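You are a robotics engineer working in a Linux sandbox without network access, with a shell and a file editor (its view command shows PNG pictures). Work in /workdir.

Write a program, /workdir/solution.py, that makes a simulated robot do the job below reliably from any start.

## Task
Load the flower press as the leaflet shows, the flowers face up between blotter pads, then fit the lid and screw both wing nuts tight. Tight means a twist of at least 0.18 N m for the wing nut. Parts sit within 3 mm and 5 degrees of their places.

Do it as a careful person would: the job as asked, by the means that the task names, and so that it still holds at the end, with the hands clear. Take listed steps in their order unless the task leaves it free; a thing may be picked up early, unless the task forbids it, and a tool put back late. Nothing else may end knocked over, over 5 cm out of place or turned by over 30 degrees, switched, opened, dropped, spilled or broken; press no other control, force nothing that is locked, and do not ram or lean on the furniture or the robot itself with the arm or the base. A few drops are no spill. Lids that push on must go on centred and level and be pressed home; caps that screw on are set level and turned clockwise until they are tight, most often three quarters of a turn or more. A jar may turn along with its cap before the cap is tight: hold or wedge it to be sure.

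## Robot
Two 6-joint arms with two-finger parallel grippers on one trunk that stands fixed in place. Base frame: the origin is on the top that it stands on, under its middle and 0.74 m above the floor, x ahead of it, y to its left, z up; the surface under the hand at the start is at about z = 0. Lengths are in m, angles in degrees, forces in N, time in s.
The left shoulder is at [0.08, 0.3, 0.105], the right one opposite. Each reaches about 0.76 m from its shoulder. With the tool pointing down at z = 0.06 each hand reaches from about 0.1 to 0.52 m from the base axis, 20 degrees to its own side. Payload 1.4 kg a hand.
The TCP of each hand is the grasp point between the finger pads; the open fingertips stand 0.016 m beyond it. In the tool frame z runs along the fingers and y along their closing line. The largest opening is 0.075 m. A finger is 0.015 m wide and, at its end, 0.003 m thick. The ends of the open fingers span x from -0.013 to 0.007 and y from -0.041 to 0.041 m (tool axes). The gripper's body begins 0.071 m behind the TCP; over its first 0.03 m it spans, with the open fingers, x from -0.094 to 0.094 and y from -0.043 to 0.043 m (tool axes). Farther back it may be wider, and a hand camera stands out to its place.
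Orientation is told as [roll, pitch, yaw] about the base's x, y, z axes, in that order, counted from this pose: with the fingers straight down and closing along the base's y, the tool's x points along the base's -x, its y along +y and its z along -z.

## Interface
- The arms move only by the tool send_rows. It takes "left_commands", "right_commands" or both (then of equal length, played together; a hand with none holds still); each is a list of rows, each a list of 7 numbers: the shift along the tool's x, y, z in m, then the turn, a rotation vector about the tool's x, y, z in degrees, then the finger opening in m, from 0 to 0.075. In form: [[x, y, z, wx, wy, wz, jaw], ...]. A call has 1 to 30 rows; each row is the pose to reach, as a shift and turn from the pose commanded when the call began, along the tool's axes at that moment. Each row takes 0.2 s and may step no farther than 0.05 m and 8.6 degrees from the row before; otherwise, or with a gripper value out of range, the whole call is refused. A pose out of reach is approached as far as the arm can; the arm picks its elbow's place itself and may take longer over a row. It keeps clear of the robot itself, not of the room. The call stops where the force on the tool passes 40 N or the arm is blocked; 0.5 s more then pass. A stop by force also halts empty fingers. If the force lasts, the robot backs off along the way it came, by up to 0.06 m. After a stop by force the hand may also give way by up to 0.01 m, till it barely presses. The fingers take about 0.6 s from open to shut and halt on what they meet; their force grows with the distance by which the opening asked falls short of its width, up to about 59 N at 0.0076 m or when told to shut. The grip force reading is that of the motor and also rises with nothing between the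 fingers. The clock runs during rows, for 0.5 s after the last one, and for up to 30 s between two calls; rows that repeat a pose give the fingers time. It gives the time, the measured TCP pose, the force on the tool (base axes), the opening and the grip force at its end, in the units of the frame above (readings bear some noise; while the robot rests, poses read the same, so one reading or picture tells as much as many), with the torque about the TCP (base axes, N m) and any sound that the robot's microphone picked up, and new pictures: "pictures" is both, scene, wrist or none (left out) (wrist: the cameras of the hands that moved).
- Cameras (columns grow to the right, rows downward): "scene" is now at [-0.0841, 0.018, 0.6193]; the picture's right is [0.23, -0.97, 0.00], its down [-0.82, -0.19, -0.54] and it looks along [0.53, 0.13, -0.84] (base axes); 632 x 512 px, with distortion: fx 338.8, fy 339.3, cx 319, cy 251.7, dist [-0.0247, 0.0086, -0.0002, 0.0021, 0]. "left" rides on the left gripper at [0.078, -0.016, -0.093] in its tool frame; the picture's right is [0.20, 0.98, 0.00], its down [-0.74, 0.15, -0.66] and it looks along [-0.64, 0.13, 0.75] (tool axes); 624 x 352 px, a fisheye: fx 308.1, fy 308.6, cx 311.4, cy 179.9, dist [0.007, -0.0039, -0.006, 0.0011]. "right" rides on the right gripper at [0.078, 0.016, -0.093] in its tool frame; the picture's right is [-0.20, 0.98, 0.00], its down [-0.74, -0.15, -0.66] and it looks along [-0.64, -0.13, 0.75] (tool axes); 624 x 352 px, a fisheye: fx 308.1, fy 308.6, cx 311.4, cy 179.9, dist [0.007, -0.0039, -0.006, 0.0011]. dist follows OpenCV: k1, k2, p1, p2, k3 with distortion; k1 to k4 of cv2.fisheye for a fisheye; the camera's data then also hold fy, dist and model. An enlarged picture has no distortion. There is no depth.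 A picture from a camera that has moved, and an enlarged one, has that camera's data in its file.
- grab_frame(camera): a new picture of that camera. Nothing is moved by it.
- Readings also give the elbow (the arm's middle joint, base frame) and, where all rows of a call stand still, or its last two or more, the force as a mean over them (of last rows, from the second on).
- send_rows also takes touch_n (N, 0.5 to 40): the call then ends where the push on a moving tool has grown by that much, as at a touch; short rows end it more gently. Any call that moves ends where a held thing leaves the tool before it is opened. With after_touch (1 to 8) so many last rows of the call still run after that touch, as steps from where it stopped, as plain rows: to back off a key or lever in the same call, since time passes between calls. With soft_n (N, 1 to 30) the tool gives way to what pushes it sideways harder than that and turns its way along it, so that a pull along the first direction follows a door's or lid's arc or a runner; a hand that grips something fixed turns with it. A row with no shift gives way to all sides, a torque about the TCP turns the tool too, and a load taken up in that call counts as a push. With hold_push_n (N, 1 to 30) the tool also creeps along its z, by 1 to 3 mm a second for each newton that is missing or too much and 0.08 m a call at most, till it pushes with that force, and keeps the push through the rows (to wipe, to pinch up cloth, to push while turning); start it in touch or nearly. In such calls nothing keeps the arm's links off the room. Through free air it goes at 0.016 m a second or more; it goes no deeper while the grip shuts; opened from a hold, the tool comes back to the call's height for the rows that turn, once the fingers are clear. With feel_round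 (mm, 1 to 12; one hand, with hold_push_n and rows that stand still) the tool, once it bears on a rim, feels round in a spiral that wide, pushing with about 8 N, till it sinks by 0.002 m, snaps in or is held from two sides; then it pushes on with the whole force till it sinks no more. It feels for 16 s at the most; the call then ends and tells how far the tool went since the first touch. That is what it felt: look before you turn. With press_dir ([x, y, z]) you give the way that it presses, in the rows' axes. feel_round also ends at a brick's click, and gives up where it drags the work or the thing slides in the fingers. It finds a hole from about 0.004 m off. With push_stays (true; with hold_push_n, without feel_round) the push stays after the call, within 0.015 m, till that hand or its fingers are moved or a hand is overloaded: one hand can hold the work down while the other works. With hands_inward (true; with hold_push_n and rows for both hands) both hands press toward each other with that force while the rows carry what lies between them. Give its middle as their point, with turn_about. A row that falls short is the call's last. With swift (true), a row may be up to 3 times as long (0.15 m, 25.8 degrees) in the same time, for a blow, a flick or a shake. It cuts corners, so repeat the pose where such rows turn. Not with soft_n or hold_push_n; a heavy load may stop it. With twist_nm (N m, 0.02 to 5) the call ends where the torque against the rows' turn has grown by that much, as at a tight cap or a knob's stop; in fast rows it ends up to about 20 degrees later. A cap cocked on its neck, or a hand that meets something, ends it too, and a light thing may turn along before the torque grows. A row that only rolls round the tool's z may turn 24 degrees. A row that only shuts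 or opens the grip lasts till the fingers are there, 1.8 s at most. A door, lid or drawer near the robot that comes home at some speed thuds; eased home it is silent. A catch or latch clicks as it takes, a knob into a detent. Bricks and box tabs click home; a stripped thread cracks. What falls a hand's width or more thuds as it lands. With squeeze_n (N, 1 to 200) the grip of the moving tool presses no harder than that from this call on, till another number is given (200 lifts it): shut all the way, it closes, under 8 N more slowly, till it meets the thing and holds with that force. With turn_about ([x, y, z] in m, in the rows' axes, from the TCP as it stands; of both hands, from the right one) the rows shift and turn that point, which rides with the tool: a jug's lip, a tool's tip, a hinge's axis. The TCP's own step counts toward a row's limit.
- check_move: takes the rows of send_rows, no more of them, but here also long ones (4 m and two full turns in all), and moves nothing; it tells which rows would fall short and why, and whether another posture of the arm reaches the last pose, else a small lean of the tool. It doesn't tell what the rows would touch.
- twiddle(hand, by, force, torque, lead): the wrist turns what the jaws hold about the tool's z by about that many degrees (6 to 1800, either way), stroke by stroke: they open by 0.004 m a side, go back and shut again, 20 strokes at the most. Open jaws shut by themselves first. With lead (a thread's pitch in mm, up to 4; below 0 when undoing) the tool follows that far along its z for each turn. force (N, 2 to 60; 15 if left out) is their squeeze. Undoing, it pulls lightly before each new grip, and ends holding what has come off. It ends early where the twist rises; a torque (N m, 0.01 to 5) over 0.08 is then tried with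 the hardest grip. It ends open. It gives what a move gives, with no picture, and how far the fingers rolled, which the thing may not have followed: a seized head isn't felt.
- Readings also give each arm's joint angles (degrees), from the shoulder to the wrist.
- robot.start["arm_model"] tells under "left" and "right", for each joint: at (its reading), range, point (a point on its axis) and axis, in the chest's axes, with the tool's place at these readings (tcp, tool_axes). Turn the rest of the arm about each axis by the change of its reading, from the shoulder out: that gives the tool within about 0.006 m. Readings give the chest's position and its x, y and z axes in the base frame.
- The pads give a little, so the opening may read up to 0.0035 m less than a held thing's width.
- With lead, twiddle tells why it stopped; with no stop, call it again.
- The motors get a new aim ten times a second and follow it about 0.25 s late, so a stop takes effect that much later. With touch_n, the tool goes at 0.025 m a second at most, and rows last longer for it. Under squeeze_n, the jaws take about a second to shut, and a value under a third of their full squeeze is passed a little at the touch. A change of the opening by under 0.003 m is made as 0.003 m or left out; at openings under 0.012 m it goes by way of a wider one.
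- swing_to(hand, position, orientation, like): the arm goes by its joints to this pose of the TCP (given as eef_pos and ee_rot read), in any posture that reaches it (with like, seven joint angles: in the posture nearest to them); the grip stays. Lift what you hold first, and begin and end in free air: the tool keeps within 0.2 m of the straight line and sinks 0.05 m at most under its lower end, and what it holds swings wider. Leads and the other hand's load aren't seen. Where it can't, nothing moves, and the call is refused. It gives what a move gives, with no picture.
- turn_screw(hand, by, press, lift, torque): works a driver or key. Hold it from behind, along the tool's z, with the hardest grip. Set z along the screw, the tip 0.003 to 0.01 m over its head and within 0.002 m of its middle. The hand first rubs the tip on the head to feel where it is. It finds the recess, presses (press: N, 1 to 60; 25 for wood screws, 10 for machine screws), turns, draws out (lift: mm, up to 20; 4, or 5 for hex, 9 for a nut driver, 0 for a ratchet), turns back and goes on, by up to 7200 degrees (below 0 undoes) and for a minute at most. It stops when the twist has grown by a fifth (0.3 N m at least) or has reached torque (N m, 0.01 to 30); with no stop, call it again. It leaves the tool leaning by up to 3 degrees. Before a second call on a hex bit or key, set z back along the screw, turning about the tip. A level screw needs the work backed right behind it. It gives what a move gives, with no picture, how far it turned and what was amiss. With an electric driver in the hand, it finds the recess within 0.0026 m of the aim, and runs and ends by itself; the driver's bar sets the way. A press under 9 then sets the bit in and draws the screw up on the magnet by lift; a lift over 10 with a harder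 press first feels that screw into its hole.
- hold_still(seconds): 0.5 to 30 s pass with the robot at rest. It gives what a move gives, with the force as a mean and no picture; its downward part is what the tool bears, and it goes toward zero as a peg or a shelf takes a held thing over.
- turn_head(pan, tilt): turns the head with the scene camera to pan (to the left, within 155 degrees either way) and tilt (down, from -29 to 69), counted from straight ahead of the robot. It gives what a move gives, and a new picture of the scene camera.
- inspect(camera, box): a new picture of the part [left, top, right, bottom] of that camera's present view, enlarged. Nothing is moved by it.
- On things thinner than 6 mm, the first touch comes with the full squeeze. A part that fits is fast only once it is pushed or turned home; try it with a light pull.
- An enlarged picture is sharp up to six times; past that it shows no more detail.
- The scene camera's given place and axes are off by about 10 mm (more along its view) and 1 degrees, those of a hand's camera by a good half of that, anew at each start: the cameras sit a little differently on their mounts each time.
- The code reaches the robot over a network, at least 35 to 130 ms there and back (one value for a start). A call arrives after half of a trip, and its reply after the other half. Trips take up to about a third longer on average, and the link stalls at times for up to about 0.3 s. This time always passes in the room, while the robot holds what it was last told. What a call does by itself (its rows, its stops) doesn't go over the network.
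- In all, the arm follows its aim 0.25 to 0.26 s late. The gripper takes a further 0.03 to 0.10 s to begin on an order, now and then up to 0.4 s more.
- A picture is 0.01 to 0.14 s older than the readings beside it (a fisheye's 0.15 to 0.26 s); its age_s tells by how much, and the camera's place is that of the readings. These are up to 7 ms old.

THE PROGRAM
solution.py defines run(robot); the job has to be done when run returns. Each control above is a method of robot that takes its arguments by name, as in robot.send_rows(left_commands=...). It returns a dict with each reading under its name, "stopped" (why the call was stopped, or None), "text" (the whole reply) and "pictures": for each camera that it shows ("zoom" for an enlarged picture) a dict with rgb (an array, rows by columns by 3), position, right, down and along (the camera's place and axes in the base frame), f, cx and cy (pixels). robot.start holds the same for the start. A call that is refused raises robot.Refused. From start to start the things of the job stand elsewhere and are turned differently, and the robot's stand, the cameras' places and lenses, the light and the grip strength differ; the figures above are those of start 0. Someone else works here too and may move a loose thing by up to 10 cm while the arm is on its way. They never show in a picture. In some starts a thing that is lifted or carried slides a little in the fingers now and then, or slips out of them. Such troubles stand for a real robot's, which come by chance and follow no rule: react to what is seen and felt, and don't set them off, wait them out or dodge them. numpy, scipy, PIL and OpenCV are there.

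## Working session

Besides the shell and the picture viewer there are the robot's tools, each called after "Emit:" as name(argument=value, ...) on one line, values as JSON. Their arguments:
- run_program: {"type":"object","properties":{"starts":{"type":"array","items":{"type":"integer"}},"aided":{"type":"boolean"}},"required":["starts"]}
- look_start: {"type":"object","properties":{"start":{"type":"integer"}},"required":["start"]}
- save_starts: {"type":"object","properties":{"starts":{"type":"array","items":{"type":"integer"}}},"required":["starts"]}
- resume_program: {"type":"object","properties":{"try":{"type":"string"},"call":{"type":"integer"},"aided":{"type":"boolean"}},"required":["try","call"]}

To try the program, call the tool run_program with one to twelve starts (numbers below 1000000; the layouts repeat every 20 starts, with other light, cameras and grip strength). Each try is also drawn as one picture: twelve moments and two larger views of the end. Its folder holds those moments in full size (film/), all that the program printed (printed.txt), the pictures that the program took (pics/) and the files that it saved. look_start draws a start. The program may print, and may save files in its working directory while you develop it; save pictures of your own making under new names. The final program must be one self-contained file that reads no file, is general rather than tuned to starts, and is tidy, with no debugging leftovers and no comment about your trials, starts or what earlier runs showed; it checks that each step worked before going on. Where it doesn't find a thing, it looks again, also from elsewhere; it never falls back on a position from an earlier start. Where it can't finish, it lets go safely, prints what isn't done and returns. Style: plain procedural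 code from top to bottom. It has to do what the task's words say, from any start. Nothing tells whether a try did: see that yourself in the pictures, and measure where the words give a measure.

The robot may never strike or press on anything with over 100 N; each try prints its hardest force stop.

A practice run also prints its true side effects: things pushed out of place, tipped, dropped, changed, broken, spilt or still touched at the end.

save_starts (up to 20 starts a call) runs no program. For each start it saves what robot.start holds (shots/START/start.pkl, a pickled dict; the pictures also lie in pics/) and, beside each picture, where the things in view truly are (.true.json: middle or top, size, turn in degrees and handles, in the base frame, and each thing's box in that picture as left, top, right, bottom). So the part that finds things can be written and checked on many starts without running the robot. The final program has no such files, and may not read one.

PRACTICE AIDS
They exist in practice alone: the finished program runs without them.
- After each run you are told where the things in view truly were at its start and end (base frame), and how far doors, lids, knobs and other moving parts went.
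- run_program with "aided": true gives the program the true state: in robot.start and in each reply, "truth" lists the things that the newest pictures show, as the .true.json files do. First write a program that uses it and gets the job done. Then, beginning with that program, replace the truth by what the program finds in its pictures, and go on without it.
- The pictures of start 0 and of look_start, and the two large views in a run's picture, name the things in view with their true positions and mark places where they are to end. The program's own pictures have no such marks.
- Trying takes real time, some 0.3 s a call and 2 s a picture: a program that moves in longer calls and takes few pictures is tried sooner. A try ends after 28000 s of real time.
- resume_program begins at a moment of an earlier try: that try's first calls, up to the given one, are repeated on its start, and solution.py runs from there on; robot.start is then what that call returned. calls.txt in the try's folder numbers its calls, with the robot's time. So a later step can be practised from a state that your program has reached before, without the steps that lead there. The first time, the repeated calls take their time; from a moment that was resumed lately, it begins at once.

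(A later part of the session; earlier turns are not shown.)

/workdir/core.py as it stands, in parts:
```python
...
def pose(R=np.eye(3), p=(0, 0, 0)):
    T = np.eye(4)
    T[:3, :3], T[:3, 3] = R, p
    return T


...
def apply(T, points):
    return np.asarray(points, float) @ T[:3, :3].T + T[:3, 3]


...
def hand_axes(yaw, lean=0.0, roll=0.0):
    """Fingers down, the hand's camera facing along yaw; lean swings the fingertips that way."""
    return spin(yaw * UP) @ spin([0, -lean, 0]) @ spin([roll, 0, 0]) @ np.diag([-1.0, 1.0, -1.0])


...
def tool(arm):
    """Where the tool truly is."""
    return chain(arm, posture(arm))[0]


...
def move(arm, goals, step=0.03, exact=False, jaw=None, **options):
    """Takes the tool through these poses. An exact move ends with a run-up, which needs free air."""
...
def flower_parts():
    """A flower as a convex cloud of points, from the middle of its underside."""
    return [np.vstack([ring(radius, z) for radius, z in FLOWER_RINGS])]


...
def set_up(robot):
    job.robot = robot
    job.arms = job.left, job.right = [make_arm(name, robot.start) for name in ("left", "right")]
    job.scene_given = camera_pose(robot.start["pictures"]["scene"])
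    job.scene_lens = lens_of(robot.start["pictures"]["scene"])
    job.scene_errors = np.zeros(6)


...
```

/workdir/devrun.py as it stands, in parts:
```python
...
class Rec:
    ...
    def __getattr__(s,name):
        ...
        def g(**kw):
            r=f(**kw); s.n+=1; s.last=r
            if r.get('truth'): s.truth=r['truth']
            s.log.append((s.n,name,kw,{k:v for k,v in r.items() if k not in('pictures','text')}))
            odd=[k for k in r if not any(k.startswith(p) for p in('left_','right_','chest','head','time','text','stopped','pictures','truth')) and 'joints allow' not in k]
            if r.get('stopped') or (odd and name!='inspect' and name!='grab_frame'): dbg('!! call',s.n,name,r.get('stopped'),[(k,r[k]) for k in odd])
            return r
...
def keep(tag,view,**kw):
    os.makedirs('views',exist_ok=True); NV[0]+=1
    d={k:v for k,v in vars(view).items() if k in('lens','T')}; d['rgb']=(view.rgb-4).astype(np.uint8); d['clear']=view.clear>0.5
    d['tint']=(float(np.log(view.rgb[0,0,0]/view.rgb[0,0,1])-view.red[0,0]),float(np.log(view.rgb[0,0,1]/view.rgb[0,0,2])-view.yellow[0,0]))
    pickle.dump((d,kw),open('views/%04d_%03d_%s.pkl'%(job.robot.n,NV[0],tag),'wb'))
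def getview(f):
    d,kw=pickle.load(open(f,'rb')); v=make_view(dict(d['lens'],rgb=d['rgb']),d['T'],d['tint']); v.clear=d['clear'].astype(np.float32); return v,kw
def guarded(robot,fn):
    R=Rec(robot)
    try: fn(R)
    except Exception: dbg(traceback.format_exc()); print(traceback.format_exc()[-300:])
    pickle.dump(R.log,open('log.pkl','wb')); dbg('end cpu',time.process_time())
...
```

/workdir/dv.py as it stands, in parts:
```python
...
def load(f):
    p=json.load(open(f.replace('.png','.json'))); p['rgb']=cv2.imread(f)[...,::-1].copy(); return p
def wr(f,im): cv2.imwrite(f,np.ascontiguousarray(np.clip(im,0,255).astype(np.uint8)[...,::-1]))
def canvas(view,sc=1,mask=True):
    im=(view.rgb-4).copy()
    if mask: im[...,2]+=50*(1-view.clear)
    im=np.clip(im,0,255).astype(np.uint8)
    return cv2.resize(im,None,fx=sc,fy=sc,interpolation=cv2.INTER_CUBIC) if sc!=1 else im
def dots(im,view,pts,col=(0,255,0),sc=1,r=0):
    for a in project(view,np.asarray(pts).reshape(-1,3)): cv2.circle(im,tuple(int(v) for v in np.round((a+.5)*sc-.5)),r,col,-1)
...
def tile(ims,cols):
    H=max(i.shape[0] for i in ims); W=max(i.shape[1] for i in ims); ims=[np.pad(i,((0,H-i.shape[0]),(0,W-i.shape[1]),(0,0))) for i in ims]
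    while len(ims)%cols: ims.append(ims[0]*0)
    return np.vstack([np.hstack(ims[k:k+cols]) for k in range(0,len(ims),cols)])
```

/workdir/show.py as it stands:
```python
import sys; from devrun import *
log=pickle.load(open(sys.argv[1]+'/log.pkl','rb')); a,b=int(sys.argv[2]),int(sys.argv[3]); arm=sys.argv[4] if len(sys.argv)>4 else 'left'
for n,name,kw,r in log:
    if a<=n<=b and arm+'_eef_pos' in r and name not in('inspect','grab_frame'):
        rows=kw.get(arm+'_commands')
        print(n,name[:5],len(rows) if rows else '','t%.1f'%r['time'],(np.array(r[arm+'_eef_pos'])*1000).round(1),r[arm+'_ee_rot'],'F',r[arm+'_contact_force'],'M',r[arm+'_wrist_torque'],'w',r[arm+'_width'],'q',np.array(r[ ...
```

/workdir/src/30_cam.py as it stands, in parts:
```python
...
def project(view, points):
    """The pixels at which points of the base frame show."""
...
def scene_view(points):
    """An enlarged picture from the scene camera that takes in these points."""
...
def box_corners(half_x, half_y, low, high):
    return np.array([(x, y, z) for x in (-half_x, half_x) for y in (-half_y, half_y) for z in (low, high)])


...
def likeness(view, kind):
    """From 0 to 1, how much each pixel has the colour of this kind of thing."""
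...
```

```bash
cd /workdir; tail -qn1 runs/013_*/dbg.txt; grep -h '!!' runs/013_*/dbg.txt | cut -c1-260; python show.py runs/013_start0 214 233 right | cut -c1-190
```

```text
[436 2246s] end cpu 55.824710494
[434 1395s] end cpu 62.537247492
[328 1102s] end cpu 41.337290557
[749 1561s] end cpu 65.300353308
[338 1994s] !! call 338 send_rows stopped in row 20 (right hand): the force on the tool passed its limit at 40 N (the readings are from after the stop); the commanded pose is now the measured one [('stops so far', '1, the hardest at 40 N')]
[340 1998s] !! call 340 send_rows None [('stops so far', '1, the hardest at 40 N')]
[341 2001s] !! call 341 send_rows stopped in row 7 (right hand): the arm was blocked (forearm on something outside); the commanded pose is now the measured one [('the right forearm leant on something, up to 29 N', ''), ('stops so far', '2, the hardest at 40 N'
[342 2005s] !! call 342 send_rows None [('stops so far', '2, the hardest at 40 N')]
[343 2008s] !! call 343 send_rows None [('stops so far', '2, the hardest at 40 N')]
[344 2012s] !! call 344 send_rows None [('stops so far', '2, the hardest at 40 N')]
[345 2016s] !! call 345 send_rows None [('stops so far', '2, the hardest at 40 N')]
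[346 2020s] !! call 346 send_rows None [('stops so far', '2, the hardest at 40 N')]
[347 2023s] !! call 347 send_rows None [('stops so far', '2, the hardest at 40 N')]
[348 2026s] !! call 348 send_rows None [('stops so far', '2, the hardest at 40 N')]
[349 2028s] !! call 349 send_rows None [('stops so far', '2, the hardest at 40 N')]
[350 2030s] !! call 350 send_rows None [('stops so far', '2, the hardest at 40 N')]
[351 2032s] !! call 351 send_rows None [('stops so far', '2, the hardest at 40 N')]
[352 2034s] !! call 352 send_rows None [('stops so far', '2, the hardest at 40 N')]
[353 2035s] !! call 353 send_rows None [('stops so far', '2, the hardest at 40 N')]
[354 2037s] !! call 354 send_rows None [('stops so far', '2, the hardest at 40 N')]
[355 2044s] !! call 355 send_rows None [('stops so far', '2, the hardest at 40 N')]
[356 2047s] !! call 356 send_rows None [('stops so far', '2, the hardest at 40 N')]
[357 2049s] !! call 357 send_rows None [('stops so far', '2, the hardest at 40 N')]
[358 2050s] !! call 358 swing_to None [('stops so far', '2, the hardest at 40 N')]
[359 2064s] !! call 359 send_rows None [('stops so far', '2, the hardest at 40 N')]
[360 2073s] !! call 360 send_rows None [('stops so far', '2, the hardest at 40 N')]
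[361 2073s] !! call 361 send_rows None [('stops so far', '2, the hardest at 40 N')]
[364 2080s] !! call 364 send_rows None [('stops so far', '2, the hardest at 40 N')]
[365 2088s] !! call 365 send_rows None [('stops so far', '2, the hardest at 40 N')]
[366 2088s] !! call 366 send_rows None [('stops so far', '2, the hardest at 40 N')]
[368 2092s] !! call 368 send_rows None [('stops so far', '2, the hardest at 40 N')]
[369 2104s] !! call 369 send_rows None [('stops so far', '2, the hardest at 40 N')]
[370 2108s] !! call 370 send_rows None [('stops so far', '2, the hardest at 40 N')]
[371 2108s] !! call 371 send_rows None [('stops so far', '2, the hardest at 40 N')]
[374 2114s] !! call 374 send_rows None [('stops so far', '2, the hardest at 40 N')]
[376 2122s] !! call 376 send_rows None [('stops so far', '2, the hardest at 40 N')]
[377 2123s] !! call 377 send_rows None [('stops so far', '2, the hardest at 40 N')]
[379 2126s] !! call 379 send_rows None [('stops so far', '2, the hardest at 40 N')]
[380 2135s] !! call 380 send_rows None [('stops so far', '2, the hardest at 40 N')]
[381 2139s] !! call 381 send_rows None [('stops so far', '2, the hardest at 40 N')]
[382 2140s] !! call 382 send_rows None [('stops so far', '2, the hardest at 40 N')]
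[385 2146s] !! call 385 send_rows None [('stops so far', '2, the hardest at 40 N')]
[387 2151s] !! call 387 send_rows None [('stops so far', '2, the hardest at 40 N')]
[388 2152s] !! call 388 send_rows None [('stops so far', '2, the hardest at 40 N')]
[389 2156s] !! call 389 send_rows None [('stops so far', '2, the hardest at 40 N')]
[390 2157s] !! call 390 send_rows None [('stops so far', '2, the hardest at 40 N')]
[393 2162s] !! call 393 send_rows None [('stops so far', '2, the hardest at 40 N')]
[395 2167s] !! call 395 send_rows None [('stops so far', '2, the hardest at 40 N')]
[396 2168s] !! call 396 send_rows None [('stops so far', '2, the hardest at 40 N')]
[397 2173s] !! call 397 send_rows None [('stops so far', '2, the hardest at 40 N')]
[398 2174s] !! call 398 send_rows None [('stops so far', '2, the hardest at 40 N')]
[401 2181s] !! call 401 send_rows None [('stops so far', '2, the hardest at 40 N')]
[403 2189s] !! call 403 send_rows None [('stops so far', '2, the hardest at 40 N')]
[404 2189s] !! call 404 send_rows None [('stops so far', '2, the hardest at 40 N')]
[406 2194s] !! call 406 send_rows None [('stops so far', '2, the hardest at 40 N')]
[407 2196s] !! call 407 send_rows None [('stops so far', '2, the hardest at 40 N')]
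[408 2198s] !! call 408 send_rows None [('stops so far', '2, the hardest at 40 N')]
[409 2200s] !! call 409 send_rows None [('stops so far', '2, the hardest at 40 N')]
[410 2202s] !! call 410 send_rows None [('stops so far', '2, the hardest at 40 N')]
[411 2203s] !! call 411 send_rows None [('stops so far', '2, the hardest at 40 N')]
[412 2204s] !! call 412 send_rows None [('stops so far', '2, the hardest at 40 N')]
[413 2207s] !! call 413 send_rows None [('stops so far', '2, the hardest at 40 N')]
[414 2207s] !! call 414 send_rows None [('stops so far', '2, the hardest at 40 N')]
[415 2209s] !! call 415 send_rows None [('stops so far', '2, the hardest at 40 N')]
[416 2211s] !! call 416 send_rows None [('stops so far', '2, the hardest at 40 N')]
[417 2215s] !! call 417 send_rows None [('stops so far', '2, the hardest at 40 N')]
[418 2216s] !! call 418 send_rows None [('stops so far', '2, the hardest at 40 N')]
[421 2223s] !! call 421 send_rows None [('stops so far', '2, the hardest at 40 N')]
[423 2227s] !! call 423 send_rows None [('stops so far', '2, the hardest at 40 N')]
[425 2229s] !! call 425 send_rows None [('stops so far', '2, the hardest at 40 N')]
[427 2232s] !! call 427 send_rows None [('stops so far', '2, the hardest at 40 N')]
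[429 2236s] !! call 429 send_rows None [('stops so far', '2, the hardest at 40 N')]
[430 2238s] !! call 430 send_rows None [('stops so far', '2, the hardest at 40 N')]
[432 2241s] !! call 432 send_rows None [('stops so far', '2, the hardest at 40 N')]
[434 2244s] !! call 434 send_rows None [('stops so far', '2, the hardest at 40 N')]
[436 2246s] !! call 436 send_rows None [('stops so far', '2, the hardest at 40 N')]
[111 680s] !! call 111 send_rows stopped in row 5 (left hand): the held thing left the tool; the commanded pose is now the measured one []
[223 920s] !! call 223 send_rows stopped in row 7 (right hand): the held thing left the tool; the commanded pose is now the measured one []
214 send_  t515.0 [ 293.4 -405.1  128.8] [-1.4, -1.6, 0.7] F [1.3, 0.9, 0.7] M [-0.04, 0.01, -0.02] w 0.0517 q [-20.3   3.4 100.   74.6  90.7 -20.9] 
215 send_ 22 t520.1 [ 476.1 -144.6   62.6] [-1.4, -2.2, 70.0] F [-6.7, -3.8, -3.0] M [0.05, -0.01, -0.04] w 0.0517 q [ 24.3  46.5  53.3  77.6  89.4 -45.6] 
217 send_ 4 t522.1 [ 477.1 -146.1   55. ] [-1.4, -1.5, 70.0] F [-6.3, -2.3, 2.4] M [0.32, -0.54, 0.17] w 0.0517 q [ 24.3  47.1  54.   76.8  89.9 -45.7] 
218 send_ 4 t523.5 [ 477.  -145.6   54.9] [-1.4, -1.5, 70.1] F [-4.7, -1.3, 3.8] M [0.28, -0.47, 0.13] w 0.0517 q [ 24.4  47.1  54.   76.8  90.  -45.7] 
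219 send_ 4 t525.0 [ 477.  -145.6   54.8] [-1.5, -1.5, 70.1] F [-4.4, -1.7, 4.0] M [0.39, -0.6, 0.16] w 0.0517 q [ 24.4  47.2  53.9  76.8  90.  -45.7] 
220 send_ 4 t526.5 [ 477.  -145.4   54.8] [-1.5, -1.4, 70.1] F [0.0, 1.5, 7.7] M [0.59, -0.81, 0.22] w 0.0513 q [ 24.4  47.2  53.9  76.8  90.1 -45.7] 
221 send_ 4 t527.9 [ 476.5 -145.4   54.2] [-1.5, -1.3, 70.1] F [-7.0, -2.6, 5.7] M [0.65, -0.91, 0.21] w 0.0513 q [ 24.5  47.2  54.   76.8  90.1 -45.6] 
222 send_ 4 t529.4 [ 476.5 -146.1   54.1] [-1.7, -0.9, 70.1] F [2.0, 0.4, 8.6] M [0.82, -0.94, 0.21] w 0.0513 q [ 24.5  47.2  54.1  76.8  90.5 -45.5] 
223 send_ 4 t530.9 [ 471.4 -147.    48.5] [-0.9, -0.1, 70.0] F [-10.4, -2.9, 1.6] M [0.37, -0.77, 0.31] w 0.0513 q [ 24.7  47.2  55.6  76.5  90.6 -45.3] 
224 send_ 4 t532.4 [ 470.4 -146.6   46.5] [-1.0, 0.1, 70.3] F [-3.7, -0.1, 3.7] M [0.23, -0.27, 0.18] w 0.0517 q [ 24.9  46.9  56.5  75.9  90.7 -45.5] 
225 send_ 4 t533.9 [ 470.8 -147.1   46.7] [-1.3, 0.4, 70.4] F [-5.4, -1.4, 5.0] M [0.49, -0.82, 0.32] w 0.0513 q [ 25.   46.9  56.5  75.9  91.2 -45.5] 
226 send_ 4 t535.3 [ 471.  -147.3   46.9] [-1.7, 0.8, 70.3] F [-2.5, 0.8, 6.8] M [0.52, -0.82, 0.34] w 0.0513 q [ 25.1  47.   56.5  75.9  91.8 -45.2] 
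227 send_ 4 t537.0 [ 470.8 -147.5   47.1] [-2.3, 1.3, 70.2] F [-6.7, -1.9, 4.0] M [0.53, -0.83, 0.34] w 0.0513 q [ 25.4  46.8  56.9  75.6  92.6 -44.8] 
228 send_ 4 t538.5 [ 470.2 -147.    47.2] [-2.7, 1.7, 69.9] F [-11.2, -5.5, 2.9] M [0.59, -0.77, 0.2] w 0.0513 q [ 25.6  46.8  56.9  75.6  93.1 -44.3] 
229 send_ 10 t541.2 [ 470.9 -147.8   46.4] [-0.7, -1.3, 69.7] F [-8.9, -3.2, 4.5] M [0.51, -0.87, 0.3] w 0.0513 q [ 24.2  46.1  57.8  74.7  89.5 -45.5] 
230 send_ 4 t542.6 [ 470.8 -147.1   46.1] [-0.7, -1.2, 69.9] F [-7.3, -3.8, 7.7] M [0.84, -1.1, 0.25] w 0.0513 q [ 24.4  46.1  57.8  74.7  89.7 -45.5] 
231 send_ 8 t544.9 [ 471.9 -147.8   43.3] [-0.6, -2.2, 70.3] F [-8.1, -3.1, 8.8] M [0.89, -1.4, 0.38] w 0.0509 q [ 24.   45.4  59.6  73.   88.8 -46.3] 
232 send_ 12 t548.1 [ 421.8 -165.5  121.5] [0.5, -1.2, 70.2] F [-9.0, -3.3, -2.9] M [0.03, 0.12, 0.0] w 0.0517 q [ 24.5  33.   62.5  84.   88.8 -45.7] 
233 send_ 18 t552.6 [ 297.3 -408.7  119.4] [-2.4, -2.9, -0.4] F [-5.8, 1.7, -2.1] M [-0.07, -0.08, -0.03] w 0.0517 q [-20.5   3.2 102.2  71.   91.3 -20. ] 
```

View /workdir/runs/013_start0/film.png

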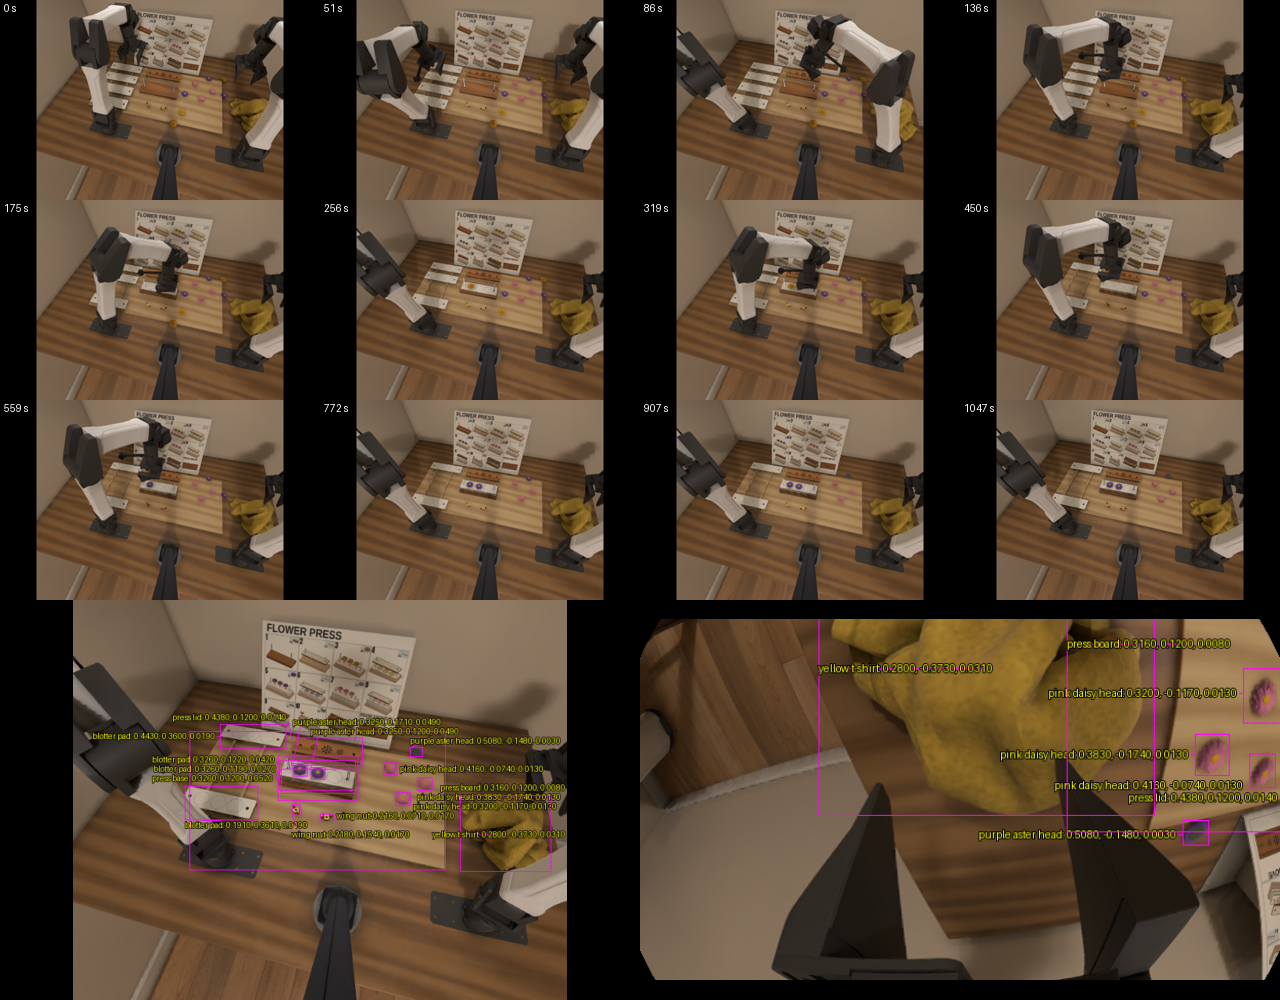

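```bash
cd /workdir && ls runs/013_start0/film; python show.py runs/013_start0 335 343 right | cut -c1-170; grep -A8 "^\[33[5-9]" runs/013_start0/dbg.txt | grep -v '!!' | head -8 | cut -c1-170
```

```text
00_0s.png
01_51s.png
02_86s.png
03_136s.png
04_175s.png
05_256s.png
06_319s.png
07_450s.png
08_559s.png
09_772s.png
10_907s.png
11_1047s.png
336 send_  t788.3 [ 301.7 -408.6  120.1] [-1.9, -2.8, -0.2] F [-2.2, 0.9, -1.3] M [-0.05, -0.09, -0.01] w 0.0524 q [-20.4   4.3 100.9  71.5  90.8 -20.1] 
338 send_ 24 t793.6 [ 481.7 -144.9   61.3] [-1.6, -3.1, 70.3] F [-3.8, -1.1, -0.9] M [-0.01, -0.14, 0.09] w 0.0524 q [ 23.9  47.1  52.5  77.2  88.9 -46.4] stopped in row 
340 send_ 10 t796.9 [ 481.7 -147.5   27.4] [-1.8, -0.2, 68.7] F [-7.0, -3.1, -1.0] M [0.05, -0.03, -0.08] w 0.0524 q [ 24.3  49.4  56.4  72.8  91.2 -44.5] 
341 send_ 10 t799.0 [ 489.3 -145.2   26. ] [-2.2, -1.7, 69.2] F [0.4, -0.7, 0.8] M [0.0, 0.11, -0.03] w 0.0524 q [ 23.9  50.   55.4  71.8  90.3 -45.3] stopped in row 7 (r
342 send_ 10 t801.7 [ 488.1 -146.6   25.9] [-2.0, -1.4, 69.3] F [2.0, 0.5, 1.9] M [-0.02, 0.13, 0.02] w 0.0524 q [ 23.8  49.9  55.6  72.   90.4 -45.5] 
343 send_ 10 t804.4 [ 485.7 -146.7   25.7] [-1.6, -1.6, 69.4] F [-6.0, -3.2, -1.6] M [0.02, 0.01, -0.02] w 0.0524 q [ 23.8  49.6  56.3  71.9  90.  -45.6] 
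[337 1971s] flower purple [ 0.478 -0.152  0.013] right 6
[339 1995s] see purple 0.98 0.94 0.118 [ 2.27 -3.07 -0.21 -0.06 -2.48 -0.  ] [ 480.27 -155.07    8.29] tilt 2
```

```bash
cd /workdir && cp solution.py tmp/sol_full.py && sed -i "s/and 'joints allow' not in k\]/and 'joints allow' not in k and 'stops so far' not in k]/" devrun.py && cat > solution.py <<'E'
import sys; sys.path.insert(0,'/workdir')
from devrun import *
def main(R):
    set_up(R); job.scene_tint=None; arm=job.left
    for yaw,lean,z in ((-90,0,.14),(0,0,.14),(-45,0,.14),(-60,60,.25)):
        move(arm,[pose(hand_axes(yaw*DEG,lean*DEG),(.24,.04,z))])
        v=scene_view(apply(tool(arm),box_corners(.15,.15,-.25,.02))); keep('hand',v,T=tool(arm))
def run(robot): guarded(robot,main)
E
```

```text
(no output)
```

Emit:
run_program(starts=[0])

```text
start 0: the program ran to its end; ended at 17 s after 8 calls; force stops 0; side effects: none; picture: runs/014_start0/film.png
truly, at the start (base frame, m): press base middle [0.327, 0.12, 0.052], turned -90.0 degrees; blotter pad middle [0.191, 0.36, 0.019], turned -90.0 degrees; yellow chrysanthemum head middle [0.218, -0.026, 0.013], turned 138.0 degrees; yellow chrysanthemum head middle [0.493, -0.238, 0.008], turned -89.0 degrees; yellow chrysanthemum head middle [0.149, 0.006, 0.011], turned -134.0 degrees; blotter pad middle [0.275, 0.36, 0.019], turned -90.0 degrees; purple aster head middle [0.377, -0.24, 0.009], turned 158.0 degrees; purple aster head middle [0.335, -0.025, 0.013], turned -74.0 degrees; purple aster head middle [0.478, -0.151, 0.013], turned -167.0 degrees; blotter pad middle [0.359, 0.36, 0.019], turned -90.0 degrees; pink daisy head middle [0.385, -0.174, 0.013], turned -83.0 degrees; pink daisy head middle [0.322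, -0.117, 0.013], turned 149.0 degrees; pink daisy head middle [0.418, -0.074, 0.013], turned 89.0 degrees; blotter pad middle [0.443, 0.36, 0.019], turned -90.0 degrees; press lid middle [0.439, 0.12, 0.014], turned -90.0 degrees; wing nut middle [0.219, 0.153, 0.017], turned -133.0 degrees
truly, at the end (base frame, m): press base middle [0.327, 0.12, 0.052], turned -90.0 degrees; blotter pad middle [0.191, 0.36, 0.019], turned -90.0 degrees; yellow chrysanthemum head middle [0.218, -0.026, 0.013], turned 138.0 degrees; yellow chrysanthemum head middle [0.493, -0.238, 0.008], turned -89.0 degrees; yellow chrysanthemum head middle [0.149, 0.006, 0.011], turned -134.0 degrees; blotter pad middle [0.275, 0.36, 0.019], turned -90.0 degrees; purple aster head middle [0.377, -0.24, 0.009], turned 158.0 degrees; purple aster head middle [0.335, -0.025, 0.013], turned -74.0 degrees; purple aster head middle [0.478, -0.151, 0.013], turned -167.0 degrees; blotter pad middle [0.359, 0.36, 0.019], turned -90.0 degrees; pink daisy head middle [0.385, -0.174, 0.013], turned -83.0 degrees; pink daisy head middle [0.322, -0.117, 0.013], turned 149.0 degrees; pink daisy head middle [0.418, -0.074, 0.013], turned 89.0 degrees; blotter pad middle [0.443, 0.36, 0.019], turned -90.0 degrees; press lid middle [0.439, 0.12, 0.014], turned -90.0 degrees; wing nut middle [0.219, 0.153, 0.017], turned -133.0 degrees
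```

```bash
cd /workdir && cat > tmp/vh.py <<'E'
from devrun import *
ims=[]
for f in sorted(glob.glob('runs/014_start0/views/*hand.pkl')):
    v,kw=getview(f); im=np.clip((canvas(v,mask=False)/255.)**.55*300,0,255).astype(np.uint8); T=kw['T']
    def rect(hx,hy,z,col,cx=0):
        P=project(v,apply(T,[(cx-hx,-hy,z),(cx+hx,-hy,z),(cx+hx,hy,z),(cx-hx,hy,z)])).round().astype(np.int32); cv2.polylines(im,[P],True,col,1)
    rect(.094,.043,-.071,(255,0,0)); rect(.094,.043,-.101,(255,0,0))
    dots(im,v,apply(T,[(0,0,0),(.078,-.016,-.093),WRIST]),(0,255,0),1,3)
    ims.append(im)
wr('tmp/a.png',tile(ims,2))
E
python tmp/vh.py
```

```text
(no output)
```

View /workdir/tmp/a.png

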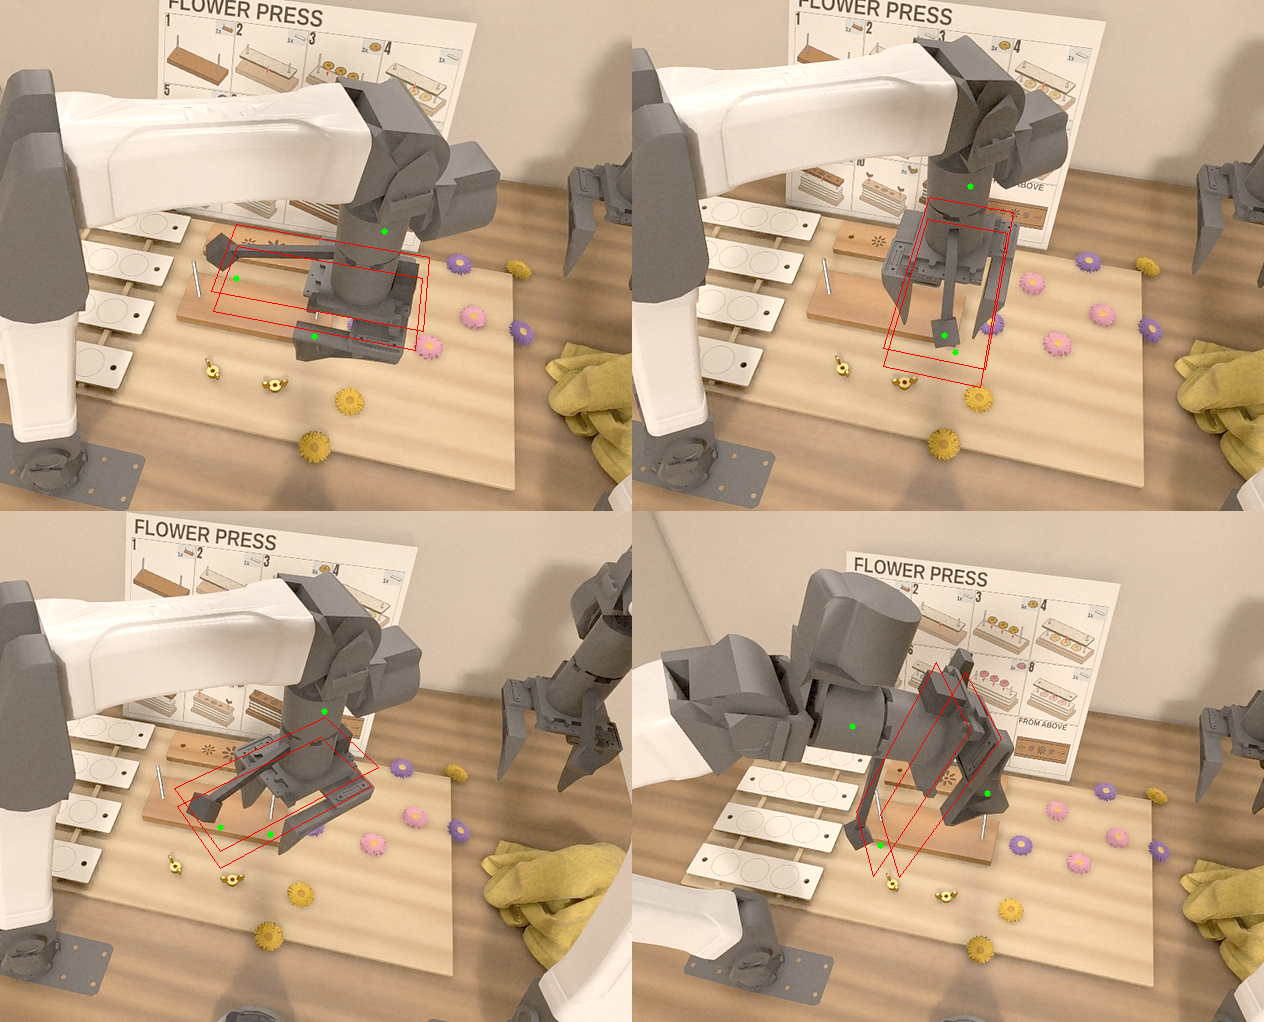

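```bash
cd /workdir && for s in 4 6 11; do echo == $s; grep -h 'MISH\|MISS\|!!\|CHECK\|take\|on top\|pass to\|settled False' runs/013_start$s/dbg.txt | cut -c1-120 | awk '{k=$3 $4 $5 $6; if(k!=p) print; p=k}' | head -34; done; grep -v '^ ' runs/013_start4/dbg.txt | tail -7 | cut -c1-150
```

```text
== 4
[38 146s] CHECKPOINT cal
[44 302s] take pad 0.90 149 [-0.43  0.35  0.34 -0.17  0.37 -0.01]
[59 595s] on top pad 0.99 176 [-0.06 -0.8   1.21 -0.13  0.12  0.08]
[59 595s] CHECKPOINT pad0
[70 614s] MISHAP the flower slipped out
[78 629s] MISHAP the flower is no longer where it was
[90 652s] MISHAP the flower slipped out
[106 687s] pass to [ 0.2091 -0.0029  0.008 ] lean -0
[108 693s] MISHAP the flower slipped out
[138 756s] pass to [ 0.2091 -0.0029  0.008 ] lean -0
[175 837s] CHECKPOINT layer0
[179 842s] take pad 0.93 153 [-0.15  0.34  0.09 -0.14  0.33  0.03]
[194 869s] on top pad 0.98 175 [-0.12 -0.28  1.03 -0.08  0.08 -0.09]
[194 869s] CHECKPOINT pad1
[222 918s] pass to [ 0.2091 -0.0029  0.008 ] lean 0
[223 920s] !! call 223 send_rows stopped in row 7 (right hand): the held thing left the tool; the commanded pose is now 
[223 920s] MISHAP the flower slipped out
[238 953s] pass to [ 0.2091 -0.0029  0.008 ] lean -0
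[310 1087s] CHECKPOINT layer1
    fit_over_bolts(kind, take_slab(kind, T))
  File "/workdir/core.py", line 1312, in take_slab
== 6
[37 118s] CHECKPOINT cal
[43 128s] take pad 0.93 156 [ 0.45  0.52 -0.24 -0.03 -0.09  0.14]
[58 171s] on top pad 0.99 176 [ 0.15 -1.45  0.77  0.02 -0.16  0.06]
[58 171s] CHECKPOINT pad0
[68 194s] pass to [0.2847 0.0075 0.008 ] lean 0
[84 236s] MISHAP the flower slipped out
[113 315s] pass to [0.3097 0.0025 0.008 ] lean -0
[188 473s] MISHAP a finger landed on something
[256 641s] pass to [0.3097 0.0025 0.008 ] lean 14
[355 809s] MISHAP the flower slipped out
[361 820s] CHECKPOINT layer0
[372 830s] take pad 0.90 151 [-0.55 -0.54  1.46  0.14 -0.12  0.09]
[394 863s] on top pad 0.98 174 [-0.82 -0.99  0.88  0.03 -0.14  0.16]
[394 863s] CHECKPOINT pad1
[405 879s] MISHAP the flower slipped out
[540 1120s] pass to [ 0.2747 -0.0125  0.008 ] lean -0
[640 1318s] MISHAP the flower slipped out
[652 1340s] pass to [ 0.2597 -0.0275  0.008 ] lean 5
[667 1364s] MISHAP the flower slipped out
[692 1433s] pass to [0.2797 0.0275 0.008 ] lean -0
[694 1440s] MISHAP the flower slipped out
[705 1468s] pass to [0.2797 0.0275 0.008 ] lean -0
[707 1474s] MISHAP the flower slipped out
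[719 1494s] pass to [0.2797 0.0275 0.008 ] lean 10
[728 1516s] MISHAP the flower is no longer where it was
[737 1537s] pass to [ 0.2797 -0.0325  0.008 ] lean 10
[747 1558s] MISHAP the flower is no longer where it was
== 11
[38 139s] CHECKPOINT cal
[44 151s] take pad 0.92 152 [-0.1  -0.07  0.63 -0.15  0.03  0.05]
[62 207s] on top pad 0.98 175 [ 0.05 -1.23  1.84 -0.12 -0.03 -0.22]
[62 207s] CHECKPOINT pad0
[73 232s] MISHAP the flower slipped out
[88 273s] pass to [ 0.207  -0.0018  0.008 ] lean -0
[97 363s] MISHAP the flower is no longer where it was
[111 680s] !! call 111 send_rows stopped in row 5 (left hand): the held thing left the tool; the commanded pose is now t
[111 680s] MISHAP the flower slipped out
[134 712s] MISHAP the flower is no longer where it was
[151 763s] pass to [0.227  0.0232 0.008 ] lean -0
[192 847s] MISHAP the flower is no longer where it was
[320 1158s] MISHAP the flower lies out of reach
[393 1311s] MISHAP the flower is no longer where it was
[310 1087s]   laid 0.93 0.85 0.104 [-49.4    0.43   4.46] tilt 4
[310 1087s] CHECKPOINT layer1
[312 1089s] press 1.00 90 [-0.21 -0.19  0.97 -0.01  0.1  -0.05]
[328 1102s] Traceback (most recent call last):
core.Trouble: the pad lies out of reach

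[328 1102s] end cpu 41.337290557
```

```bash
cd /workdir && awk -F'[[ ]' '$2>=115 && $2<=262' runs/013_start6/dbg.txt | grep -v '] pad\|width' | cut -c1-140 | sed 's/  */ /g' | head -70
```

```text
[115 321s] see yellow 0.95 0.71 0.112 [ 0.29 1.16 -1.03 3.06 3.06 -0. ] [310.54 4.25 24.02] tilt 4
[116 324s] set down [-0.61 -1.56 -0.16 -0.1 0.3 0.06]
[120 331s] flower yellow [0.308 0.004 0.013] left 10
[122 336s] see yellow 0.98 0.96 0.120 [ 0.38 0.24 0.17 0.62 -1.67 0. ] [308.38 4.24 8.67] tilt 2
[125 341s] at grip [ 1.07 -1.42 1.68 -0.46 -0.37 -0.09]
[128 349s] see yellow 0.96 0.93 0.062 [ 0.7 -0.64 -0.55 1.61 0.01 -0. ] [378.72 137.26 47.57] tilt 1
[130 353s] set down [ 2.07 -1.6 0.62 -0.66 -0.63 0.09]
[134 363s] press 0.98 104 [2.24 1.04 0.94 0.03 0.08 0.26]
[134 363s] laid 0.95 0.92 0.095 [-2.44 -2.77 4.44] tilt 2
[134 363s] laid 0.95 0.88 0.084 [-46.64 0.65 4.5 ] tilt 3
[134 363s] flower yellow [0.377 0.1418 0.0342] left 10
[136 367s] see yellow 0.98 0.88 0.114 [ 0.68 0.35 -0.75 -1.17 -0.94 0. ] [377.65 142.17 28.93] tilt 1
[139 372s] at grip [-0.02 1.75 -3.89 0.51 0.18 0.07]
[142 381s] see yellow 0.92 0.49 0.073 [ 0.87 -1.41 -0.39 0.13 1.47 -0. ] [381.33 138.05 44.96] tilt 1
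[145 386s] set down [-0.17 -0.3 1.27 -0.41 -0.11 -0.03]
[149 394s] press 0.97 103 [-0.04 0.3 0.99 0.02 0.21 0.09]
[149 394s] laid 0.96 0.94 0.096 [-2.52 0.79 4.47] tilt 2
[149 394s] laid 0.95 0.88 0.085 [-46.62 0.74 4.49] tilt 4
[149 394s] flower yellow [0.3802 0.1434 0.0343] left 10
[151 398s] see yellow 0.98 0.94 0.114 [-0.15 0.32 0.73 -0.11 -0.39 -0. ] [380.09 143.74 30.53] tilt 0
[153 403s] at grip [-0.82 0.14 -0.23 0. -0.06 -0.02]
[156 414s] see yellow 0.95 0.73 0.074 [ 0.31 -0.55 -0.36 -0.29 3.58 -0. ] [381.24 140.75 46.08] tilt 3
[160 421s] set down [-1.24 -0.98 -0.56 -0.29 0.14 -0.03]
[164 428s] press 0.97 103 [-0.09 -0.5 0.82 0.07 0.13 -0.15]
[164 429s] laid 0.97 0.98 0.093 [-2.83 2.85 4.46] tilt 3
[164 429s] laid 0.95 0.88 0.083 [-46.59 0.69 4.49] tilt 4
[164 429s] flower yellow [0.382 0.1439 0.0341] left 10
[166 432s] see yellow 0.97 0.94 0.115 [-0.43 1.23 0.69 -0.36 -0.42 0. ] [381.54 145.14 30.32] tilt 1
[171 440s] at grip [ 1.21 -0.47 0.76 -0.05 -0.13 -0.03]
[174 448s] see yellow 0.95 0.65 0.064 [ 0.82 -1.02 -0.26 0.2 1.43 -0. ] [381.45 139.72 46.08] tilt 1
[179 456s] set down [ 0.24 -2.54 1.41 -0.72 -0.1 0. ]
[183 463s] press 0.99 105 [0.3 0.56 1.11 0.08 0.07 0.13]
[183 463s] laid 0.96 0.96 0.096 [-4.24 0.83 4.45] tilt 3
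[183 463s] laid 0.94 0.88 0.084 [-46.74 0.66 4.49] tilt 3
[183 463s] flower yellow [0.3799 0.1451 0.0344] left 10
[185 467s] see yellow 0.98 0.98 0.115 [ 0.9 0.07 -1.42 -0.28 -3.06 -0. ] [380.78 145.16 28.5 ] tilt 3
[188 473s] MISHAP a finger landed on something
[193 488s] press 0.96 102 [-0.11 -0.01 0.89 0.04 0.16 -0.01]
[193 488s] laid 0.96 0.96 0.094 [-4.12 0.98 4.46] tilt 3
[193 488s] laid 0.95 0.88 0.084 [-46.46 0.59 4.49] tilt 4
[193 488s] flower yellow [0.38 0.145 0.0342] left 10
[195 494s] see yellow 0.98 0.92 0.104 [-0.49 -0.07 0.76 0.16 -0.13 -0. ] [379.46 144.96 30.5 ] tilt 0
[199 501s] MISHAP a finger landed on something
[204 514s] press 0.95 101 [-0.09 -0.71 0.91 0.04 0.1 -0.1 ]
[204 514s] laid 0.96 0.96 0.094 [-4.15 0.98 4.44] tilt 2
[204 514s] laid 0.94 0.88 0.082 [-46.57 0.63 4.48] tilt 3
[204 514s] flower yellow [0.3799 0.1443 0.0342] left 10
[206 519s] see yellow 0.98 0.98 0.115 [ 1.28 1. -1.03 -0.33 -3.01 -0. ] [381.14 145.33 28.68] tilt 3
[208 525s] at grip [ 0.33 -0.3 -2.41 0.09 0.11 -0.05]
[211 538s] see yellow 0.94 0.70 0.073 [ 0.66 -1.08 -0.29 0.23 1.57 -0. ] [381.49 139.43 46.19] tilt 1
[214 545s] set down [ 0.48 -2.52 1.11 -0.75 -0.63 0. ]
[218 552s] press 0.97 103 [-0.27 -0.26 0.87 0.05 0.17 -0.09]
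[218 553s] laid 0.97 0.76 0.093 [-4.81 1.25 4.43] tilt 2
[218 553s] laid 0.94 0.68 0.081 [-46.54 0.59 4.48] tilt 3
[218 553s] flower yellow [0.3796 0.1448 0.0341] left 10
[220 556s] see yellow 0.98 0.92 0.114 [ 0.94 0.98 -0.64 -0.16 -1.62 -0. ] [380.56 145.76 28.99] tilt 2
[223 562s] at grip [-0.45 0.07 -1.48 -0.05 0.08 -0.12]
[226 573s] see yellow 0.95 0.73 0.072 [ 0.7 -1.08 -0.49 0.18 2.35 -0. ] [380.46 138.67 45.29] tilt 2
[228 578s] set down [-1.63 -1.47 1.92 -0.32 -0.23 0.04]
[232 587s] press 0.98 103 [0.87 1.15 0.89 0.04 0.14 0.27]
[232 587s] laid 0.96 0.94 0.094 [-3.66 2.9 4.47] tilt 2
[232 587s] laid 0.94 0.84 0.084 [-46.81 0.78 4.49] tilt 4
[232 587s] flower yellow [0.3824 0.1454 0.0342] left 10
[234 591s] see yellow 0.98 0.96 0.115 [-0.43 0.03 0.22 1.42 -0.35 -0. ] [381.98 145.47 29.96] tilt 1
[238 598s] at grip [-1.07 0.38 0.73 0.01 -0.06 -0.05]
[241 606s] see yellow 0.94 0.64 0.076 [ 0.08 -1.07 -0.21 -1.56 5.29 -0. ] [382.7 139.59 46.41] tilt 5
[243 610s] set down [ 0.16 -0.26 2.62 -0.32 -0.51 -0.09]
[247 618s] press 0.97 104 [ 4.65 1.63 0.87 -0.01 0.11 0.6 ]
[247 618s] laid 0.96 0.96 0.092 [-1.72 -0.4 4.45] tilt 2
[247 618s] laid 0.95 0.90 0.083 [-46.5 -0.1 4.48] tilt 3
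```

```bash
cd /workdir && python show.py runs/013_start6 127 132 | cut -c1-180;  python show.py runs/013_start6 137 141 | cut -c1-180; python show.py runs/013_start6 240 245 | cut -c1-180; python - <<'E'
from devrun import *
for s in (0,4,6,11):
    n,st=pickle.load(open('runs/013_start%d/ck_pad0.pkl'%s,'rb')); print(s,(st['left'].lag/DEG).round(2).tolist(), (st['left'].errors[:6]/DEG).round(1))
E
```

```text
127 send_ 22 t327.9 [375.3 144.2  66. ] [0.2, 1.9, -71.4] F [-1.3, 0.4, -0.8] M [-0.02, 0.04, -0.01] w 0.0325 q [ 31.5  27.   84.9  69.4  91.4 -39.8] 
129 send_ 4 t329.5 [374.8 145.9  54.5] [-0.5, 3.3, -71.4] F [2.7, -2.1, 1.3] M [0.01, 0.01, 0.03] w 0.0325 q [ 31.5  28.6  85.4  68.9  91.7 -39.8] 
130 send_ 5 t331.1 [371.7 147.5  48.2] [-0.5, 2.9, -71.3] F [1.7, -2.3, 0.1] M [0.07, -0.02, 0.0] w 0.0325 q [ 31.4  27.8  87.9  66.8  91.4 -39.8] 
131 send_ 2 t332.4 [370.8 147.3  48.4] [-0.8, 3.0, -71.3] F [0.6, -0.8, -0.3] M [0.06, 0.02, -0.01] w 0.0525 q [ 31.5  27.8  87.9  67.   91.3 -39.8] 
132 send_ 11 t335.2 [372.7 148.3  77.4] [-0.6, 2.7, -71.0] F [-1.7, 1.3, -1.9] M [0.01, -0.01, -0.01] w 0.0525 q [ 31.1  26.9  82.6  72.9  91.3 -39.8] 
137 send_ 4 t344.2 [373.2 147.1  61.1] [0.7, 4.2, -38.4] F [-1.6, 0.7, -0.8] M [-0.03, 0.05, 0.01] w 0.0511 q [ 28.   31.5  79.7  72.8  91.4 -10.4] 
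138 send_ 4 t345.6 [374.6 146.2  60.8] [1.0, 3.8, -38.3] F [-2.9, 1.8, -1.6] M [-0.05, 0.0, -0.06] w 0.0511 q [ 28.1  31.5  79.6  72.4  91.7 -10.2] 
139 send_ 7 t347.5 [375.  145.9  51.8] [0.4, 1.4, -37.8] F [-0.5, -0.2, -0.2] M [-0.17, -0.14, -0.08] w 0.0511 q [ 27.7  29.7  84.   67.6  90.7 -10.2] 
140 send_ 2 t349.7 [374.8 145.6  51.8] [0.5, 1.5, -37.9] F [-0.5, -0.1, 0.1] M [-0.05, -0.01, -0.01] w 0.0304 q [ 27.7  29.8  83.9  67.7  90.7 -10.2] 
141 send_ 21 t354.4 [379.  142.3  68.7] [0.2, 2.3, -71.1] F [-0.7, 1.5, -0.7] M [-0.05, -0.04, -0.04] w 0.0304 q [ 31.6  28.2  82.5  70.9  91.6 -39.5] 
240 send_ 21 t552.8 [381.  143.8  65.6] [0.1, 2.2, -71.0] F [1.0, -1.1, 0.2] M [0.0, 0.02, 0.03] w 0.0315 q [ 31.2  28.5  82.8  70.4  91.5 -39.8] 
242 send_ 4 t554.4 [379.4 145.4  56.9] [-0.8, 3.3, -70.7] F [0.6, -1.0, 0.3] M [0.01, 0.02, 0.01] w 0.0315 q [ 31.1  29.8  83.2  70.2  91.5 -39.6] 
243 send_ 5 t556.0 [378.9 145.4  48.4] [-0.3, 2.7, -71.2] F [2.6, -2.7, -0.8] M [-0.03, 0.03, 0.01] w 0.0315 q [ 31.2  29.2  85.9  67.2  91.5 -40. ] 
244 send_ 2 t557.1 [378.4 145.4  48.5] [-0.4, 2.8, -71.2] F [3.6, -1.7, 0.4] M [-0.02, 0.11, -0.01] w 0.0522 q [ 31.2  29.2  85.9  67.3  91.5 -40. ] 
245 send_ 12 t560.1 [378.4 145.5  79.6] [-0.4, 2.7, -71.4] F [1.0, -0.5, -0.6] M [-0.01, 0.03, 0.0] w 0.0525 q [ 31.2  28.   80.4  73.8  91.4 -40.2] 
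0 [[-0.6, -1.6, -1.2, -1.02, -0.9, -1.1], [0.8, 1.22, 0.81, 1.0, 1.12, 1.07]] [ 0.2  0.2  0.1 -1.5 -0.9 -1.6]
4 [[-0.6, -1.6, -1.2, -1.24, -0.9, -1.1], [0.53, 1.21, 0.82, 1.0, 1.22, 1.0]] [-0.1  0.4  0.5  4.2 -0.1 -2.5]
6 [[-0.6, -1.6, -1.2, -0.92, -0.9, -1.1], [0.75, 1.31, 0.75, 1.0, 1.21, 1.17]] [ 0.1  0.1  0.  -1.7 -1.8  1.2]
11 [[-0.6, -1.6, -1.2, -1.32, -0.9, -1.1], [0.56, 1.43, 0.56, 1.0, 1.23, 0.85]] [ 0.   0.6  0.9 -2.   1.   2.7]
```

```bash
cd /workdir && cat > tmp/vf3.py <<'E'
from devrun import *
import sys
ims=[]
for s,n in ((0,76),(0,90),(0,121),(0,257),(4,70),(4,108),(6,84),(6,355),(6,405),(11,73),(6,667),(6,694)):
    f=glob.glob('runs/013_start%d/views/%04d_*flower.pkl'%(s,n))[0]
    v,kw=getview(f); c=project(v,kw['T0'][:3,3]+(0,0,.004)).astype(int); sl=np.s_[max(0,c[1]-155):c[1]+155,max(0,c[0]-155):c[0]+155] if 'T0' in kw else None
    im=np.clip((canvas(v)/255.)**.6*280,0,255).astype(np.uint8)
    m=(likeness(v,kw['colour'])>.5).astype(np.uint8); im[cv2.morphologyEx(m,cv2.MORPH_GRADIENT,np.ones((2,2)))>0]=(0,255,0)
    dots(im,v,apply(kw['T'],flower_parts()[0]),(255,0,0),1,1); dots(im,v,apply(kw['T0'],[(0,0,HEART_Z)]),(0,0,255),1,2)
    ims.append(im[sl])
wr('tmp/a.png',tile(ims,4))
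E
python tmp/vf3.py
```

```text
Traceback (most recent call last):
  File "/workdir/tmp/vf3.py", line 6, in <module>
    v,kw=getview(f); c=project(v,kw['T0'][:3,3]+(0,0,.004)).astype(int); sl=np.s_[max(0,c[1]-155):c[1]+155,max(0,c[0]-155):c[0]+155] if 'T0' in kw else None
                                 ~~^^^^^^
KeyError: 'T0'
```

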